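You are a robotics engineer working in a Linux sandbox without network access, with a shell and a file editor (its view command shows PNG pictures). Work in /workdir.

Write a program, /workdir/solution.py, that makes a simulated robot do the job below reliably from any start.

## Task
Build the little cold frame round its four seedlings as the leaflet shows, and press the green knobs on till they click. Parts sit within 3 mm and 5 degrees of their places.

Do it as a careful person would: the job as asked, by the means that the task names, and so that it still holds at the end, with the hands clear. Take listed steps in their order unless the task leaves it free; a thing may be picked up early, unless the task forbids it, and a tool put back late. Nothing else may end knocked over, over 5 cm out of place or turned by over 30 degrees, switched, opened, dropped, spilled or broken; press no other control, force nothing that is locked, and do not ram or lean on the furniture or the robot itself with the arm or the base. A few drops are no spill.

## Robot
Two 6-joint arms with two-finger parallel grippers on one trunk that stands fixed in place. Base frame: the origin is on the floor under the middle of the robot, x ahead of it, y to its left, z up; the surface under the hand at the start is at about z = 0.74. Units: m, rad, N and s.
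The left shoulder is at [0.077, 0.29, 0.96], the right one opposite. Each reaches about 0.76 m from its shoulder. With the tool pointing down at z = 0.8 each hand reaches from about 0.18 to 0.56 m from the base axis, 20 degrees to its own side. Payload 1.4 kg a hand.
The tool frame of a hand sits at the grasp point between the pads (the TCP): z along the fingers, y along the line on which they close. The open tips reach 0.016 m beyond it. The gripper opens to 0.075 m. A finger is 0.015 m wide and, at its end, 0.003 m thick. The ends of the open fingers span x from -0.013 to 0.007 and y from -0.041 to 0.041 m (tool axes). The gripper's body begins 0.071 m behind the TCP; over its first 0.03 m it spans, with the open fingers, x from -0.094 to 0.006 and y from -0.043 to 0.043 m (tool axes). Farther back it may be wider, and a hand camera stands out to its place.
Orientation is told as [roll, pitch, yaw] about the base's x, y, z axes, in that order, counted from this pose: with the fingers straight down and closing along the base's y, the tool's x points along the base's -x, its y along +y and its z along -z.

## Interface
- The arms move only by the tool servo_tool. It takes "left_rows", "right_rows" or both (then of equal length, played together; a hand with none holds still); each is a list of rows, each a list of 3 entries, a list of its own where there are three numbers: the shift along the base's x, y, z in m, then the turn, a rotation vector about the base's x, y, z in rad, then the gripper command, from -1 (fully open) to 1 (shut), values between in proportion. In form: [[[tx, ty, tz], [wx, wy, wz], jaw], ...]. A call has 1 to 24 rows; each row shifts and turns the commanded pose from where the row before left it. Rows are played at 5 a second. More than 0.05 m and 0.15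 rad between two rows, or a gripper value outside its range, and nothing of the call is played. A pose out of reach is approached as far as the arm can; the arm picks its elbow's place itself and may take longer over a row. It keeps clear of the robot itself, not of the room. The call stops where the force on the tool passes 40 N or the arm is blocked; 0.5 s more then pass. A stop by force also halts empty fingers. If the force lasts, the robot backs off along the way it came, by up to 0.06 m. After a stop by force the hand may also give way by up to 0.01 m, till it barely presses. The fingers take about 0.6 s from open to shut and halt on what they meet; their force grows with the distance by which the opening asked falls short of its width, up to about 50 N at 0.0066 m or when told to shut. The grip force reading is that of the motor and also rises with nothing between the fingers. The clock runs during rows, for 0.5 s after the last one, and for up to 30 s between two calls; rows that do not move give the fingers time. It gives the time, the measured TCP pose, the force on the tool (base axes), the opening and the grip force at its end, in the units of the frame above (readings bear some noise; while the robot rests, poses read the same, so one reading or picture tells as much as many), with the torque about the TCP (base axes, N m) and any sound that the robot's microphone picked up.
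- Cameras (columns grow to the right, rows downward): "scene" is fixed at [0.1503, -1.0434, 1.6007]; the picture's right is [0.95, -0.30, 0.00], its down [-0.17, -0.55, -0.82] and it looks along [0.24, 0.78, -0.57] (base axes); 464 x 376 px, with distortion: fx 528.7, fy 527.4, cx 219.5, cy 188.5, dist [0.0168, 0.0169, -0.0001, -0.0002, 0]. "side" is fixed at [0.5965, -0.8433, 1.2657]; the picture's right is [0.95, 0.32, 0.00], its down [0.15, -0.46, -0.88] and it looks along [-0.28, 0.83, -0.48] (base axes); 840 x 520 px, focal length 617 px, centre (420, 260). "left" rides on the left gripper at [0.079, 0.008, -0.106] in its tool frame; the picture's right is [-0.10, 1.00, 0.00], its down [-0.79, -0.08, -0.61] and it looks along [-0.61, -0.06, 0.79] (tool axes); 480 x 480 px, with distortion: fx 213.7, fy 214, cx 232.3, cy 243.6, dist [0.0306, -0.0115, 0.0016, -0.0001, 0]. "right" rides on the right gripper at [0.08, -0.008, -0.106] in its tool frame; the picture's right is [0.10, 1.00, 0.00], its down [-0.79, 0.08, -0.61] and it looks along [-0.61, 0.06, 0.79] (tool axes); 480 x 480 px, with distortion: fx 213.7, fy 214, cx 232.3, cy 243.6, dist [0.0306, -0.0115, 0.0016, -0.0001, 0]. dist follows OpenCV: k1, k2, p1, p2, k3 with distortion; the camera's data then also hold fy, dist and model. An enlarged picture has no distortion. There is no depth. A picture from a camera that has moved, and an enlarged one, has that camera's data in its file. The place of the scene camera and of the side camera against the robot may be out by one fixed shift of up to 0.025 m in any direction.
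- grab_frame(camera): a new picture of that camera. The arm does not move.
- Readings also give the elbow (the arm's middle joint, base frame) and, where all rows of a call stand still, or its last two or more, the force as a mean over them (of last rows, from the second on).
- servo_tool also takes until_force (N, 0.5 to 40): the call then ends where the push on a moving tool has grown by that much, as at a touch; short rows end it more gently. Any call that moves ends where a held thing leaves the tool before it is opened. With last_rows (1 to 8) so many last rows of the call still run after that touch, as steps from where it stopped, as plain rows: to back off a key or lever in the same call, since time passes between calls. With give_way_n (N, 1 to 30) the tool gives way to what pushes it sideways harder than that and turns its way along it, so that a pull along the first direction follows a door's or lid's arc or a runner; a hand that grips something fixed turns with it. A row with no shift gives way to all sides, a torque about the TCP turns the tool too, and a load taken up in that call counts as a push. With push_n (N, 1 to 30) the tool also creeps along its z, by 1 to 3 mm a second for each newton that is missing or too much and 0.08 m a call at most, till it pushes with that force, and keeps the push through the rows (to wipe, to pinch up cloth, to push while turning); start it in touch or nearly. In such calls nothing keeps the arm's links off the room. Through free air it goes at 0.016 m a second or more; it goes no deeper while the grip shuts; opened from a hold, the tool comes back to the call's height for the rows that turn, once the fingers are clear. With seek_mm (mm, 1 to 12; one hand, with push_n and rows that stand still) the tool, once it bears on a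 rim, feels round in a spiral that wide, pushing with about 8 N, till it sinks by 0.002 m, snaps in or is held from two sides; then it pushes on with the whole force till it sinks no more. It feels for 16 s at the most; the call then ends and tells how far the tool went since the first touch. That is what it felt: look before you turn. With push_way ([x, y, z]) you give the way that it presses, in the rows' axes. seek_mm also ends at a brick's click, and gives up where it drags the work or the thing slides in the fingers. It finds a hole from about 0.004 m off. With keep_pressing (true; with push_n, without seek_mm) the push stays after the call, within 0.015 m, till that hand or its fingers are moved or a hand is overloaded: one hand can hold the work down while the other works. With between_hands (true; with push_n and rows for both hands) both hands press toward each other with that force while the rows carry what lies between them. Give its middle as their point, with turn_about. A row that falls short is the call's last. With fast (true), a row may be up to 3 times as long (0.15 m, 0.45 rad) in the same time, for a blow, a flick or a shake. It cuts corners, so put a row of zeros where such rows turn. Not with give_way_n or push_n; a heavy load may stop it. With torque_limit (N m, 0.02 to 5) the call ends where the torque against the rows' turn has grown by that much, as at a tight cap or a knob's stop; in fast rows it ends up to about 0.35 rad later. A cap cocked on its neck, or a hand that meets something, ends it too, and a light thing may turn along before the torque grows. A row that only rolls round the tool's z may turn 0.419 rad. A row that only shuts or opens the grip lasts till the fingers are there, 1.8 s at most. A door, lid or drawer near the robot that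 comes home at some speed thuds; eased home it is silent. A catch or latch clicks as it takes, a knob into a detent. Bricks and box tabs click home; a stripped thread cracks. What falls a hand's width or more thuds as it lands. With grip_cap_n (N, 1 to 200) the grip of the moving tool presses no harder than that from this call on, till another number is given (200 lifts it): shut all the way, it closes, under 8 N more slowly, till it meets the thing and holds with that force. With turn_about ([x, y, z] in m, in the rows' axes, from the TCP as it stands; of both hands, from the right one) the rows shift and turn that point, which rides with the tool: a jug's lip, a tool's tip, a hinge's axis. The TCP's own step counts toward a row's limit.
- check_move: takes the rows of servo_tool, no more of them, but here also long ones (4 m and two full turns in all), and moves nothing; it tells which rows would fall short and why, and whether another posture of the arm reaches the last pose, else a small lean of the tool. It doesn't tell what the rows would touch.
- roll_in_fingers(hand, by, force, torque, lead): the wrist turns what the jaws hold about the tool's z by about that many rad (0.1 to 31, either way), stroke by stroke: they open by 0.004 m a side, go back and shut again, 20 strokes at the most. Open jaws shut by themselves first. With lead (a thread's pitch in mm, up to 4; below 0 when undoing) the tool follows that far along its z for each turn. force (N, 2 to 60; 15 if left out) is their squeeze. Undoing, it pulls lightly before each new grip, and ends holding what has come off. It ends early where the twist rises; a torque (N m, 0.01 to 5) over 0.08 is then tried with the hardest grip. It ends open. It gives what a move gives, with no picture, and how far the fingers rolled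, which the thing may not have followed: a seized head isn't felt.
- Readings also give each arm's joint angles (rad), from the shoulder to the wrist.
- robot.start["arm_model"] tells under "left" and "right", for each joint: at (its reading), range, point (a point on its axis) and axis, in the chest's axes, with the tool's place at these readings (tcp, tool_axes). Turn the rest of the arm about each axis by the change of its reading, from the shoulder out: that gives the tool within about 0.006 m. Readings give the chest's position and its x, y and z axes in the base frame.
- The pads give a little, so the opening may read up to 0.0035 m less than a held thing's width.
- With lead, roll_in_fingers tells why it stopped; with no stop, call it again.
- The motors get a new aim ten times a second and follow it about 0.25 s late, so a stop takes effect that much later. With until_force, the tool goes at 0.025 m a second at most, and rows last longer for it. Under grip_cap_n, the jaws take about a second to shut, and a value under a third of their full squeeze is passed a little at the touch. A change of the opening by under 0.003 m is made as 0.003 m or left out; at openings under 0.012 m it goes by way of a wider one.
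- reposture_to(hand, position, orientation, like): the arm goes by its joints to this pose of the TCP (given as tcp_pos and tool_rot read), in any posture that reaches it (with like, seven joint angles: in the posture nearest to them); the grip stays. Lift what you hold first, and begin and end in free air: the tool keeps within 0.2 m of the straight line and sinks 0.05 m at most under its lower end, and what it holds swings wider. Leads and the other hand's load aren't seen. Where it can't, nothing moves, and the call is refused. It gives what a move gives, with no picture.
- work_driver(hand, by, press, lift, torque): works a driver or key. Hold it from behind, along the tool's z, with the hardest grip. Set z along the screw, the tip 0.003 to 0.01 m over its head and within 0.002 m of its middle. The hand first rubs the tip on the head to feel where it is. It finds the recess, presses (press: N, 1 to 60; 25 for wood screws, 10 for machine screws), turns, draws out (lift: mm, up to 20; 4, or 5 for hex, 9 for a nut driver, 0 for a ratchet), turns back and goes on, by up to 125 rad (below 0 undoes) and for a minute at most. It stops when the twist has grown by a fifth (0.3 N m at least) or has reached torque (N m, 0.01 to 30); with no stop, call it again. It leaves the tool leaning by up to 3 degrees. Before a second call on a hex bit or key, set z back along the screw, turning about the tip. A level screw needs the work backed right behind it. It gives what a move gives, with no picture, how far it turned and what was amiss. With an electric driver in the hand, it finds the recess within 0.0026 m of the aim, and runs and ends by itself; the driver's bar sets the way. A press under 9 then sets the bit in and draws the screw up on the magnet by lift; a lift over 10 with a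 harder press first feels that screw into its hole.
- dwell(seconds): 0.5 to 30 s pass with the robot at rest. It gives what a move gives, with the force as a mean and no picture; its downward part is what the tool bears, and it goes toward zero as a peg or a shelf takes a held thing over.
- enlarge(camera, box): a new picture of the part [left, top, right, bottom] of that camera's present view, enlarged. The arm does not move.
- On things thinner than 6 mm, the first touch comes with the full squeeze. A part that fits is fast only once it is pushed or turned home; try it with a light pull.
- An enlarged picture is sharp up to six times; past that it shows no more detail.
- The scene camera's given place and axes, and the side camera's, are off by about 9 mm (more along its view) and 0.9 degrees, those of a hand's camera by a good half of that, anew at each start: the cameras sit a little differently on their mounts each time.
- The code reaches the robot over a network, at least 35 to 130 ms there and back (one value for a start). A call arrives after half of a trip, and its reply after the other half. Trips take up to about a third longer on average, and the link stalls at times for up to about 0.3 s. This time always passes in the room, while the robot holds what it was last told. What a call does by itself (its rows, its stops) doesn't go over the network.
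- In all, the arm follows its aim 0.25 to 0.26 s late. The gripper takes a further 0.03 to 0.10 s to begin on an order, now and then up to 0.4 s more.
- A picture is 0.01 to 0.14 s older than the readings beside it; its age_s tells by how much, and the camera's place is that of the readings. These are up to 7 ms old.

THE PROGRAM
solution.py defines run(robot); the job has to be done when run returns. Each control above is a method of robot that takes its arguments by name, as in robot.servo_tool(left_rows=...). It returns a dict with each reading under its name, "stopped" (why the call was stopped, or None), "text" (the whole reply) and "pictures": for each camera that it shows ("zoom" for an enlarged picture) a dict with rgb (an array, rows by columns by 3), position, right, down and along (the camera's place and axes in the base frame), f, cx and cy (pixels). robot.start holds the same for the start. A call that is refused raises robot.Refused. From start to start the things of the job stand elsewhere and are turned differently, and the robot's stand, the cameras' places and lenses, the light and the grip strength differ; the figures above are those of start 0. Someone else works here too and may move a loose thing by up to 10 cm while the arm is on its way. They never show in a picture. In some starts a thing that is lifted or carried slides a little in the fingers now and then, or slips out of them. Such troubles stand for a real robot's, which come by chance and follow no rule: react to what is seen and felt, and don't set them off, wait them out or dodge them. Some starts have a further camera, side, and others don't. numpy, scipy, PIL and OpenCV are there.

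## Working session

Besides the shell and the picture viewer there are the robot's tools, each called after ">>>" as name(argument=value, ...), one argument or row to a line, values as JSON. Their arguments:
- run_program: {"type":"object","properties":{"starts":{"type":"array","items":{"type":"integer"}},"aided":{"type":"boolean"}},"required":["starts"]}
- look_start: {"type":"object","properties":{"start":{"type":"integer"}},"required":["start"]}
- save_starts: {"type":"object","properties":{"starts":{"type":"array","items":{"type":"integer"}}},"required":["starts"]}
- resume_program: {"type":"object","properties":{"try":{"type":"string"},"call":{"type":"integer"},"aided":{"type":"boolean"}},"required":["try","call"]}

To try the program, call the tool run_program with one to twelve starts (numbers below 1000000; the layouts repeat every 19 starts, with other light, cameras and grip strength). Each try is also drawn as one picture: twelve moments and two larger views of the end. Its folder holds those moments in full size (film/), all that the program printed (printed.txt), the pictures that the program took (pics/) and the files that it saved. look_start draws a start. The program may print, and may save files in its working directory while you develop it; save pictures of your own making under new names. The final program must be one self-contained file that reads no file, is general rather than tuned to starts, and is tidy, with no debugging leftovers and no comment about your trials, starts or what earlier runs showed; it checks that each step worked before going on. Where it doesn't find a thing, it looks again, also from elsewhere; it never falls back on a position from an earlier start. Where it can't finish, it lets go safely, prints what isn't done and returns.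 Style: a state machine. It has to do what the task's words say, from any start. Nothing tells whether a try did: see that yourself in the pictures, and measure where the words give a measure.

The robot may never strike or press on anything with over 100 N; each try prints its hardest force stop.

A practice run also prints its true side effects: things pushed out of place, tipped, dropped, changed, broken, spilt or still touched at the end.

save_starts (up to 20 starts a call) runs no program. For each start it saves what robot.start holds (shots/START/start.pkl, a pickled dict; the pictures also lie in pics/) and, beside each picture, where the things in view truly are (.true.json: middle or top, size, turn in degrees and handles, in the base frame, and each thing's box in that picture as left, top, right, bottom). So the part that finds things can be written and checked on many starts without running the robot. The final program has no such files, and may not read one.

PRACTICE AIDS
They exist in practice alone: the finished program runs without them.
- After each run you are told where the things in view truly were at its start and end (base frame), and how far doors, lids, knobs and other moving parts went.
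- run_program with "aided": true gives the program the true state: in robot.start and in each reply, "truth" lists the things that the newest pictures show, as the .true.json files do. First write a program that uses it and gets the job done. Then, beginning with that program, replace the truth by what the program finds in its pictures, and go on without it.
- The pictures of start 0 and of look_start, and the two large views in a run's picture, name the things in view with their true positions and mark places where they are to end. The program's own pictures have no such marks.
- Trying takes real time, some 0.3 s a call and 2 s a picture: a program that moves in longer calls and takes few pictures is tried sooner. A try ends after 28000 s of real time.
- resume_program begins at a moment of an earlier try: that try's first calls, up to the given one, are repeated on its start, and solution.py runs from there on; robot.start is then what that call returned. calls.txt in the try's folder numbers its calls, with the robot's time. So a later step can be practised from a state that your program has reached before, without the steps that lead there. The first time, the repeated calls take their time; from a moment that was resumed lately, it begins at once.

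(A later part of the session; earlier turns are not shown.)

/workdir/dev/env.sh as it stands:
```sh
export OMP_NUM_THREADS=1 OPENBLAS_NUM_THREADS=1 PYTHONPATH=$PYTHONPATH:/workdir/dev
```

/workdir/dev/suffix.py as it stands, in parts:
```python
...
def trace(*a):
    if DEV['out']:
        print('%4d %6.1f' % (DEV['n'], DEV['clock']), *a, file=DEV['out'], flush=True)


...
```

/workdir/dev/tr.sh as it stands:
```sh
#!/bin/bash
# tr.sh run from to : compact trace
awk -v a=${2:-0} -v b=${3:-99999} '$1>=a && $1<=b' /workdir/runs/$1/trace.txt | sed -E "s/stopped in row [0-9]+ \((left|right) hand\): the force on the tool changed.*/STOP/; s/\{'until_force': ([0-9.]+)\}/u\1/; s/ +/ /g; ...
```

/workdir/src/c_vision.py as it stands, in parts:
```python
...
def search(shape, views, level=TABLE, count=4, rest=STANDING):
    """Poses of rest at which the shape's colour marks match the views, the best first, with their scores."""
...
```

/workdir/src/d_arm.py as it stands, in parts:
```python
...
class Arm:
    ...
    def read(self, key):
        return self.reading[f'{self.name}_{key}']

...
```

```bash
cd /workdir/runs; python - <<'E'
import glob,re
for r in sorted(glob.glob('074_start*')+glob.glob('066_start17[179]')):
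    L=open(r+'/trace.txt').read().split('\n')
    for i,l in enumerate(L):
        if 'snap' in l and 'heard' in l:
            f=float(re.search(r'F \[(.*?)\]',l).group(1).split(',')[2])
            if f<4:
                print(r); 
                for k in range(i-4,i+3):
                    if ' fit ' not in L[k]: print('   ',re.sub(' +',' ',L[k])[:190])
E
grep -n "STATE press\|heard" 066_start171/trace.txt | cut -c1-160
```

```text
066_start171
     736 855.5 l 1 rows {'until_force': 10} at [354.2, 155.8, 904.4] F [-0.6, 0.6, 0.7] w 20.0 g 50.6 
     738 855.5 off [ 0.08 0.48 14.95] [-1.49 -1.74 -0.02] miss 0.5
     739 856.9 l 1 rows {'until_force': 8} at [353.6, 154.5, 895.0] F [0.0, 0.7, 0.7] w 20.6 g 51.1 
     740 858.1 l 1 rows {'until_force': 8} at [355.2, 153.2, 890.1] F [-1.6, 0.5, -1.4] w 20.3 g 49.6 stopped in row 1 (left hand): the force on the tool changed by as much as w [('heard', 'snap
     742 858.1 off [ 1.14 -0.62 0.95] [-5.09 -6.22 -0.08] miss 1.3
066_start177
     738 914.8 r 1 rows {'until_force': 10} at [294.5, -72.0, 905.6] F [0.6, -0.8, 1.0] w 20.2 g 58.9 
     740 914.8 off [ 0.18 -0.64 15.04] [ 0.64 -0.28 0.04] miss 0.7
     741 916.3 r 1 rows {'until_force': 8} at [294.7, -71.4, 895.5] F [-0.8, -0.2, 0.6] w 20.2 g 59.0 
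     742 917.5 r 1 rows {'until_force': 8} at [295.6, -70.6, 891.0] F [-0.3, -1.4, -1.3] w 20.2 g 58.3 stopped in row 1 (right hand): the force on the tool changed by as much as [('heard', 'snap
     744 917.5 off [ 1.04 1.02 -0.13] [ 2.29 -0.75 -0.04] miss 1.5
066_start179
     707 898.0 l 1 rows {'until_force': 10} at [375.6, 266.6, 906.7] F [-0.3, -0.5, 0.1] w 19.9 g 52.4 
     709 898.0 off [ 0.13 -0.15 15.63] [ 0.43 -0.04 -0.44] miss 0.2
     710 899.5 l 1 rows {'until_force': 8} at [375.6, 266.3, 895.7] F [0.3, 0.3, 0.6] w 19.9 g 53.1 
     711 900.7 l 1 rows {'until_force': 8} at [375.7, 267.2, 891.1] F [-0.8, 1.1, -1.1] w 19.9 g 52.9 stopped in row 1 (left hand): the force on the tool changed by as much as w [('heard', 'snap
     713 900.7 off [0.21 0.76 0.4 ] [ 0.99 -0.19 -0.41] miss 0.8
074_start208
     628 767.0 l 1 rows {'until_force': 10} at [481.4, 276.3, 906.8] F [0.0, 0.1, -0.2] w 19.8 g 58.4 
     630 767.0 off [-0.17 0.48 15.49] [-0.13 -0.15 -0.32] miss 0.5
     631 768.8 l 1 rows {'until_force': 8} at [481.6, 275.7, 897.6] F [0.3, -0.2, 1.0] w 19.8 g 58.0 
     632 770.1 l 1 rows {'until_force': 8} at [483.6, 275.8, 892.1] F [-1.8, 0.9, -1.5] w 19.8 g 58.3 stopped in row 1 (left hand): the force on the tool changed by as much as w [('heard', 'snap
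     634 770.1 off [ 0.92 -0.04 0.29] [-0.52 -1.72 -0.02] miss 0.9
074_start210
     812 978.8 l 1 rows {'until_force': 10} at [521.4, 217.4, 904.5] F [-2.3, 0.3, -0.6] w 19.7 g 57.8 
     814 978.8 off [-0.6 0.24 14.7 ] [-0.48 -1.12 0.39] miss 0.6
     815 980.4 l 1 rows {'until_force': 8} at [522.3, 217.5, 894.8] F [0.3, 0.0, 0.7] w 19.7 g 57.3 
     816 981.6 l 1 rows {'until_force': 8} at [524.5, 217.0, 891.4] F [-2.4, 0.5, -1.8] w 19.7 g 57.6 stopped in row 1 (left hand): the force on the tool changed by as much as w [('heard', 'snap
     818 981.6 off [ 1.21 -0. 0.49] [-0.8 -2.76 0.75] miss 1.2
074_start211
     692 820.5 l 1 rows {'until_force': 10} at [286.9, 106.8, 906.4] F [-0.6, 1.2, -0.3] w 19.8 g 57.1 
     694 820.5 off [ 0.09 0.17 14.23] [-0.85 -0.08 0.12] miss 0.2
     695 821.8 l 1 rows {'until_force': 8} at [287.1, 106.9, 898.5] F [-0.8, -0.3, 0.5] w 19.8 g 57.1 
     696 823.0 l 1 rows {'until_force': 8} at [288.1, 105.7, 893.2] F [-0.8, 0.5, -1.7] w 19.8 g 57.2 stopped in row 1 (left hand): the force on the tool changed by as much as w [('heard', 'snap
     698 823.0 off [ 2.61 -1.99 -0.7 ] [-2.78 -1.84 0.35] miss 3.3
074_start212
     756 982.2 l 1 rows {'until_force': 10} at [368.9, 326.5, 905.1] F [0.6, -0.1, -0.1] w 19.7 g 57.6 
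     758 982.2 off [ 0.4 -0.71 15.36] [-0.24 -0.86 -0.18] miss 0.8
     759 983.8 l 1 rows {'until_force': 8} at [368.3, 326.6, 895.8] F [0.0, -0.2, 0.8] w 19.7 g 58.1 
     760 985.1 l 1 rows {'until_force': 8} at [370.9, 326.7, 890.0] F [0.5, 0.2, 3.0] w 19.7 g 58.0 stopped in row 1 (left hand): the force on the tool changed by as much as w [('heard', 'snap')
     762 985.1 off [ 1.89 -0.34 -0.35] [ 0.11 -2.4 -0.1 ] miss 1.9
074_start213
     856 1038.0 r 1 rows {'until_force': 10} at [355.6, -104.1, 905.6] F [-1.3, -0.1, -0.8] w 20.1 g 50.8 
     858 1038.0 off [ 0.21 0.68 14.79] [ 0.05 -0. 0. ] miss 0.7
     859 1039.3 r 1 rows {'until_force': 8} at [355.4, -104.3, 896.0] F [-0.9, -0.5, -0.2] w 20.1 g 51.2 
     860 1040.5 r 1 rows {'until_force': 8} at [355.3, -104.2, 891.0] F [-1.2, 0.0, 0.1] w 20.1 g 51.4 stopped in row 1 (right hand): the force on the tool changed by as much as [('heard', 'snap
     862 1040.5 off [0.25 0.63 0.26] [ 2.46 -1.83 -0.08] miss 0.7
074_start215
     666 850.5 r 1 rows {'until_force': 10} at [483.4, -67.0, 905.3] F [-0.5, -0.2, 0.7] w 20.2 g 59.2 
     668 850.5 off [-0.75 0.51 14.51] [ 0.89 -0.64 0.3 ] miss 0.9
     669 852.1 r 1 rows {'until_force': 8} at [483.5, -66.6, 895.5] F [2.5, 0.5, 0.7] w 20.2 g 59.0 
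     670 853.4 r 1 rows {'until_force': 8} at [484.9, -65.8, 892.2] F [0.8, -0.3, -1.1] w 20.2 g 59.3 stopped in row 1 (right hand): the force on the tool changed by as much as [('heard', 'snap'
     672 853.4 off [0.51 0.65 0.28] [ 1.37 -1.93 0.03] miss 0.8
074_start215
     699 887.8 l 1 rows {'until_force': 10} at [290.8, 58.9, 910.0] F [-0.3, -1.0, 0.2] w 19.8 g 58.8 
     701 887.8 off [ 0.23 -0.02 13.7 ] [ 0.1 0.21 -0.07] miss 0.2
     702 889.3 l 1 rows {'until_force': 8} at [290.8, 58.6, 901.3] F [-2.1, 0.6, -0.6] w 19.8 g 59.5 
     703 890.6 l 1 rows {'until_force': 8} at [291.4, 57.8, 897.0] F [-1.3, 0.6, -1.6] w 19.8 g 59.2 stopped in row 1 (left hand): the force on the tool changed by as much as w [('heard', 'snap'
     705 890.6 off [ 0.57 -0.79 0.23] [-0.6 -0.1 0.12] miss 1.0
645: 676  782.7 STATE press
648: 679  786.9     r 4 rows {} at [512.5, -10.2, 895.1] F [-1.4, -0.7, 9.9] w 19.7 g 50.2  [('heard', 'snap')]
679: 708  817.6 STATE press
684: 713  824.0     l 3 rows {} at [480.8, 174.9, 886.4] F [-1.1, 1.3, 23.3] w 20.0 g 50.4  [('heard', 'snap')]
711: 740  858.1     l 1 rows {'until_force': 8} at [355.2, 153.2, 890.1] F [-1.6, 0.5, -1.4] w 20.3 g 49.6 stopped in row 1 (left hand): the force on the tool c
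732: 759  882.2 STATE press
756: 781  907.9 STATE press
783: 806  937.1 STATE press
826: 848  982.6 STATE press
831: 853  988.8     r 3 rows {} at [385.4, -30.6, 890.1] F [-0.8, -0.6, 22.2] w 20.0 g 50.7  [('heard', 'snap')]
```

```bash
cd /workdir; cat > solution.py <<'E'
import numpy as np
def show(tag, r):
    print(tag, r.get('clock'), r.get('right_tcp_pos'), r.get('right_wrist_force'), 'heard', r.get('heard'), r.get('stopped'), [k for k in r if not k.startswith(('left','right','chest'))])
def run(robot):
    show('start', robot.start)
    r = robot.enlarge(camera='left', box=[100,100,380,380]); show('enl', r); print(r['text'][:300])
    show('dwell', robot.dwell(seconds=1.0))
    for k in range(5):
        show('up', robot.servo_tool(right_rows=[[[0,0,0.003],[0,0,0],1],[[0,0,0],[0,0,0],1],[[0,0,0],[0,0,0],1]]))
    r = robot.enlarge(camera='left', box=[100,100,380,380])
    r = robot.grab_frame(camera='left')
E
```

```text
(no output)
```

>>> resume_program(
  try="074_start222",
  call=961,
)

```text
start 222: the program ran to its end; ended at 1005 s after 9 calls; force stops 0; side effects: frame knob is still touched; picture: runs/075_start222/film.png
truly, at the start (base frame, m): frame base middle [0.49, 0.07, 0.751], turned -90.0 degrees; potted seedling middle [0.643, 0.119, 0.776], turned -116.0 degrees; potted seedling middle [0.513, -0.332, 0.776], turned 133.0 degrees; potted seedling middle [0.5, -0.095, 0.776], turned 61.0 degrees; potted seedling middle [0.412, -0.395, 0.776], turned 104.0 degrees; corner post middle [0.599, -0.12, 0.814], turned -175.0 degrees; corner post middle [0.604, -0.176, 0.814], turned 95.0 degrees; corner post middle [0.609, -0.232, 0.814], turned -175.0 degrees; corner post middle [0.614, -0.288, 0.814], turned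 95.0 degrees; short pane middle [0.544, 0.353, 0.791], turned -82.0 degrees; short pane middle [0.584, 0.359, 0.791], turned -82.0 degrees; long pane middle [0.623, 0.364, 0.791], turned -82.0 degrees; long pane middle [0.663, 0.37, 0.791], turned -82.0 degrees; top frame middle [0.409, 0.366, 0.748], turned -91.0 degrees; frame lid middle [0.359, -0.125, 0.755], turned -82.0 degrees; frame lid middle [0.383, -0.25, 0.755], turned -142.0 degrees
truly, at the end (base frame, m): frame base middle [0.459, 0.06, 0.751], turned -90.0 degrees; potted seedling middle [0.489, 0.017, 0.788], turned 169.0 degrees; potted seedling middle [0.428, 0.017, 0.788], turned 162.0 degrees; potted seedling middle [0.49, 0.103, 0.788], turned 1.0 degrees; potted seedling middle [0.43, 0.103, 0.788], turned 119.0 degrees; corner post middle [0.526, 0.155, 0.814], turned 180.0 degrees; corner post middle [0.395, -0.034, 0.823], turned 0.0 degrees; corner post middle [0.396, 0.156, 0.818], turned -91.0 degrees; corner post middle [0.525, -0.035, 0.819], turned 90.0 degrees; short pane middle [0.461, 0.155, 0.808], turned 0.0 degrees; short pane middle [0.459, -0.035, 0.811], turned 0.0 degrees; long pane middle [0.395, 0.06, 0.809], turned -90.0 degrees; long pane middle [0.525, 0.061, 0.808], turned -90.0 degrees; top frame middle [0.462, 0.06, 0.867], turned -90.0 degrees; frame lid middle [0.359, -0.125, 0.755], turned -82.0 degrees; frame lid middle [0.383, -0.25, 0.755], turned -142.0 degrees
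start 997.3 [0.3959, -0.0362, 0.8899] [-1.9, -0.7, 1.2] heard None None ['stopped', 'text', 'clock', 'pictures', 'arm_model']
enl None None None heard None None ['stopped', 'text', '1.73 times; it has an f, cx and cy of its own', 'pictures']
1.73 times; it has an f, cx and cy of its own
dwell 998.9 [0.396, -0.0362, 0.8899] [-2.4, -1.0, 1.9] heard None None ['stopped', 'text', 'clock', 'pictures']
up 1000.1 [0.3964, -0.0361, 0.8909] [-0.6, -1.0, -0.6] heard None None ['stopped', 'text', 'clock', 'pictures']
up 1001.2 [0.3969, -0.0361, 0.8923] [-0.4, -0.7, -2.4] heard None None ['stopped', 'text', 'clock', 'pictures']
up 1002.4 [0.3968, -0.0358, 0.8946] [0.6, 0.3, -1.3] heard None None ['stopped', 'text', 'clock', 'pictures']
up 1003.5 [0.3976, -0.036, 0.8977] [1.6, -1.1, -2.4] heard None None ['stopped', 'text', 'clock', 'pictures']
up 1004.7 [0.3977, -0.0355, 0.8996] [0.5, 0.3, -2.5] heard None None ['stopped', 'text', 'clock', 'pictures']
```

```bash
cd /workdir; cat > solution.py <<'E'
import numpy as np, time
def show(tag, r):
    print(tag, r.get('clock'), r.get('right_tcp_pos'), r.get('right_wrist_force'), 'heard', r.get('heard'), r.get('stopped'), [k for k in r if not k.startswith(('left','right','chest'))])
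def run(robot):
    show('start', robot.start)
    r = robot.enlarge(camera='left', box=[100,100,380,380]); show('enl', r); print(r['text'][:300])
    r = robot.enlarge(camera='right', box=[100,100,380,380]); show('enl', r); print(r['text'][:300])
    time.sleep(0.3)
    show('dwell', robot.dwell(seconds=1.0))
    for k in range(6):
        show('up', robot.servo_tool(right_rows=[[[0,0,0.003],[0,0,0],1],[[0,0,0],[0,0,0],1],[[0,0,0],[0,0,0],1]]))
E
```

```text
(no output)
```

>>> resume_program(
  try="074_start222",
  call=958,
)

```text
start 222: the program ran to its end; ended at 1005 s after 9 calls; force stops 0; side effects: frame knob is still touched; picture: runs/076_start222/film.png
truly, at the start (base frame, m): frame base middle [0.49, 0.07, 0.751], turned -90.0 degrees; potted seedling middle [0.643, 0.119, 0.776], turned -116.0 degrees; potted seedling middle [0.513, -0.332, 0.776], turned 133.0 degrees; potted seedling middle [0.5, -0.095, 0.776], turned 61.0 degrees; potted seedling middle [0.412, -0.395, 0.776], turned 104.0 degrees; corner post middle [0.599, -0.12, 0.814], turned -175.0 degrees; corner post middle [0.604, -0.176, 0.814], turned 95.0 degrees; corner post middle [0.609, -0.232, 0.814], turned -175.0 degrees; corner post middle [0.614, -0.288, 0.814], turned 95.0 degrees; short pane middle [0.544, 0.353, 0.791], turned -82.0 degrees; short pane middle [0.584, 0.359, 0.791], turned -82.0 degrees; long pane middle [0.623, 0.364, 0.791], turned -82.0 degrees; long pane middle [0.663, 0.37, 0.791], turned -82.0 degrees; top frame middle [0.409, 0.366, 0.748], turned -91.0 degrees; frame lid middle [0.359, -0.125, 0.755], turned -82.0 degrees; frame lid middle [0.383, -0.25, 0.755], turned -142.0 degrees
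truly, at the end (base frame, m): frame base middle [0.459, 0.06, 0.751], turned -90.0 degrees; potted seedling middle [0.489, 0.017, 0.788], turned 169.0 degrees; potted seedling middle [0.428, 0.017, 0.788], turned 162.0 degrees; potted seedling middle [0.49, 0.103, 0.788], turned 1.0 degrees; potted seedling middle [0.43, 0.103, 0.788], turned 119.0 degrees; corner post middle [0.527, 0.155, 0.814], turned 180.0 degrees; corner post middle [0.395, -0.034, 0.825], turned 0.0 degrees; corner post middle [0.396, 0.156, 0.82], turned -91.0 degrees; corner post middle [0.525, -0.035, 0.82], turned 89.0 degrees; short pane middle [0.461, 0.155, 0.808], turned 0.0 degrees; short pane middle [0.46, -0.035, 0.813], turned 0.0 degrees; long pane middle [0.395, 0.061, 0.811], turned -90.0 degrees; long pane middle [0.526, 0.061, 0.807], turned -90.0 degrees; top frame middle [0.463, 0.061, 0.868], turned -90.0 degrees; frame lid middle [0.359, -0.125, 0.755], turned -82.0 degrees; frame lid middle [0.383, -0.25, 0.755], turned -142.0 degrees
start 995.7 [0.3964, -0.0366, 0.8902] [-0.4, -0.2, 7.5] heard None None ['stopped', 'text', 'clock', 'pictures', 'arm_model']
enl None None None heard None None ['stopped', 'text', '1.73 times; it has an f, cx and cy of its own', 'pictures']
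1.73 times; it has an f, cx and cy of its own
enl None None None heard None None ['stopped', 'text', '1.73 times; it has an f, cx and cy of its own', 'pictures']
1.73 times; it has an f, cx and cy of its own
dwell 997.7 [0.3962, -0.0366, 0.8896] [0.4, 0.3, 7.2] heard None None ['stopped', 'text', 'clock', 'pictures']
up 998.9 [0.3966, -0.0363, 0.8907] [-1.3, -1.2, 0.1] heard None None ['stopped', 'text', 'clock', 'pictures']
up 1000.0 [0.3966, -0.0361, 0.8921] [-0.8, -0.5, -2.1] heard None None ['stopped', 'text', 'clock', 'pictures']
up 1001.2 [0.397, -0.0363, 0.8932] [-0.1, -0.5, -1.7] heard None None ['stopped', 'text', 'clock', 'pictures']
up 1002.3 [0.3967, -0.0361, 0.896] [1.3, 1.2, -2.0] heard None None ['stopped', 'text', 'clock', 'pictures']
up 1003.5 [0.3979, -0.0361, 0.8995] [1.0, 0.6, -3.1] heard None None ['stopped', 'text', 'clock', 'pictures']
up 1004.6 [0.3985, -0.0352, 0.902] [0.9, 0.1, -2.7] heard None None ['stopped', 'text', 'clock', 'pictures']
```

```bash
cd /workdir/dev; . ./env.sh; rm -rf ../runs/075* ../runs/076*; W=170 bash tr.sh 074_start211 50 125 | grep -v "^[0-9]* fit" | head -60; cat top.py; python top.py 074_start211:105
```

```text
58 JUMP 1 find_again base [0.61] 0.4/0.2 [353.95 12.72 762. ] [0. 0. 1.]
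58 spot leaflet [[621.0, 98.0]]
58 spot frame [[275.0, 296.0]]
58 spot post rack [[494.0, -203.0]]
58 spot pane rack [[481.0, 316.0]]
58 spot lid [[277.0, -187.0], [281.0, -314.0]]
58 spot pot [[616.0, -167.0], [384.0, -288.0], [415.0, -154.0], [359.0, -424.0]]
58 spot knob [[224.0, 28.0], [231.0, -99.0], [532.0, 112.0], [445.0, 173.0]]
62 STATE choose mem 237
62 STATE grasp left knob [224.48 28.28 740. ] to [510. 60. 740.] tilt 20
64 JUMP 15 sight knob [0.63] 14.1/0.0 [220.42 43.52 739.91] [-0. 0. 1.]
65 l 4 rows u12 at [214.9, 43.9, 765.7] F [-0.7, 0.6, 0.6] w 38.1 g 0.0 
66 l 1 rows u12 at [215.0, 43.5, 764.9] F [-0.1, 1.1, 0.6] w 38.1 g 0.0 
68 l 1 rows u12 at [214.9, 41.9, 765.8] F [-1.0, 1.6, -0.4] w 38.1 g 0.1 
70 l 1 rows {'grip_cap_n': 200} at [215.0, 40.8, 766.5] F [-0.5, 0.8, 0.3] w 0.0 g 44.2 
70 TROUBLE the knob is not where it should be
70 STATE recover
71 l 1 rows {} at [215.0, 40.8, 766.5] F [-1.6, 1.0, 0.2] w 0.0 g 44.0 
72 l 1 rows {} at [214.9, 40.8, 766.9] F [-0.4, 0.9, 0.1] w 38.1 g 0.1 
73 STATE choose mem 253
73 STATE survey
97 JUMP 18 find_again base [0.65] 0.5/0.2 [353.47 12.96 762. ] [0. 0. 1.]
97 JUMP 19 find_again post rack [0.7] 1.7/0.8 [ 493.99 -204. 739.27] [0. 0. 1.]
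97 JUMP 20 find_again pane rack [0.7] 2.4/0.1 [482.24 314.72 739.57] [0. 0. 1.]
101 green [210. 80. 750.] 1.50
105 green [215. 85. 760.] 4.91
105 JUMP 33 examine knob [0.84] 38.4/1.1 [211.83 80.4 737.83] [-0.01 -0.02 1. ]
105 seek knob True [211.82 80.39 740. ] lean 0 False
105 STATE choose mem 323
105 STATE grasp left knob [231.35 -99.02 740. ] to [510. 60. 740.] tilt 20
108 l 4 rows u12 at [226.1, -102.8, 766.2] F [-0.7, 1.0, 0.8] w 38.1 g 0.0 
109 l 1 rows u12 at [225.9, -102.3, 765.2] F [-0.2, -1.0, 0.1] w 38.1 g 0.0 
110 l 1 rows u12 at [225.9, -102.3, 765.2] F [0.5, -0.1, 0.2] w 38.1 g 0.0 
111 l 1 rows u12 at [227.1, -101.8, 765.6] F [-0.7, 2.1, 1.0] w 38.1 g 0.0 
113 l 1 rows {'grip_cap_n': 200} at [227.0, -102.1, 765.7] F [-0.4, 0.9, -0.3] w 20.2 g 57.0 
114 STATE carry
116 STATE insert
117 off [ 1.03 -1.34 72.95] [-0.71 -1.61 -0.32] miss 1.7
118 l 4 rows u10 at [506.2, 60.9, 767.3] F [-2.7, 1.2, 1.0] w 20.2 g 56.8 
119 l 1 rows u10 at [506.2, 60.9, 767.3] F [-1.1, -0.7, 1.0] w 20.2 g 57.2 
120 l 1 rows u10 at [507.4, 60.7, 767.6] F [-2.3, 1.4, 0.0] w 20.2 g 57.3 
121 off [-0.13 -0.01 2.39] [0.08 0.02 0.13] miss 0.1
122 l 1 rows u8 at [507.4, 60.9, 763.4] F [-0.9, 1.0, 4.0] w 20.2 g 56.9 
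123 off [ 1.21 0.43 -1.29] [-0.04 -0.16 0.35] miss 1.3
123 STATE release
124 l 1 rows {} at [507.4, 60.3, 761.8] F [-1.4, 1.4, 0.4] w 28.2 g 0.1 
125 STATE verify
from util import *
def top(j,extra=(),S=900):
    im=np.full((int(.7*S),int(1.1*S),3),235,np.uint8)
    px=lambda p:np.c_[(0.58-p[:,1])*S,(0.82-p[:,0])*S].astype(np.int32)
    col={'knob':(0,170,0),'pot':(200,90,40),'lid':(60,60,200),'leaflet':(190,190,190),'stand':(90,90,90)}
    for t in [STAND]+j.things+list(extra):
        for s in t.shape.solids:
            cv2.polylines(im,[cv2.convexHull(px(carry(t.pose,s)))],True,col.get(t.kind,(140,100,60) if t.kind not in('finger','palm','link') else (220,0,220)),1,cv2.LINE_AA)
    for x in np.arange(.2,.81,.1): cv2.putText(im,'%.1f'%x,(2,int((.82-x)*S)+4),0,.4,(0,0,0))
    for y in np.arange(-.5,.51,.1): cv2.putText(im,'%.1f'%y,(int((.58-y)*S)-10,12),0,.4,(0,0,0))
    return im
if __name__=='__main__':
    ims=[top(load(f'/workdir/runs/{a.split(":")[0]}/snaps/{a.split(":")[1]}.pkl')[2],S=700) for a in sys.argv[1:]]
    ims+=[0*ims[0]]*(len(ims)%2)
    cv2.imwrite('/workdir/view/a.png',np.vstack([np.hstack(ims[k:k+2]) for k in range(0,len(ims),2)])[...,::-1])
```

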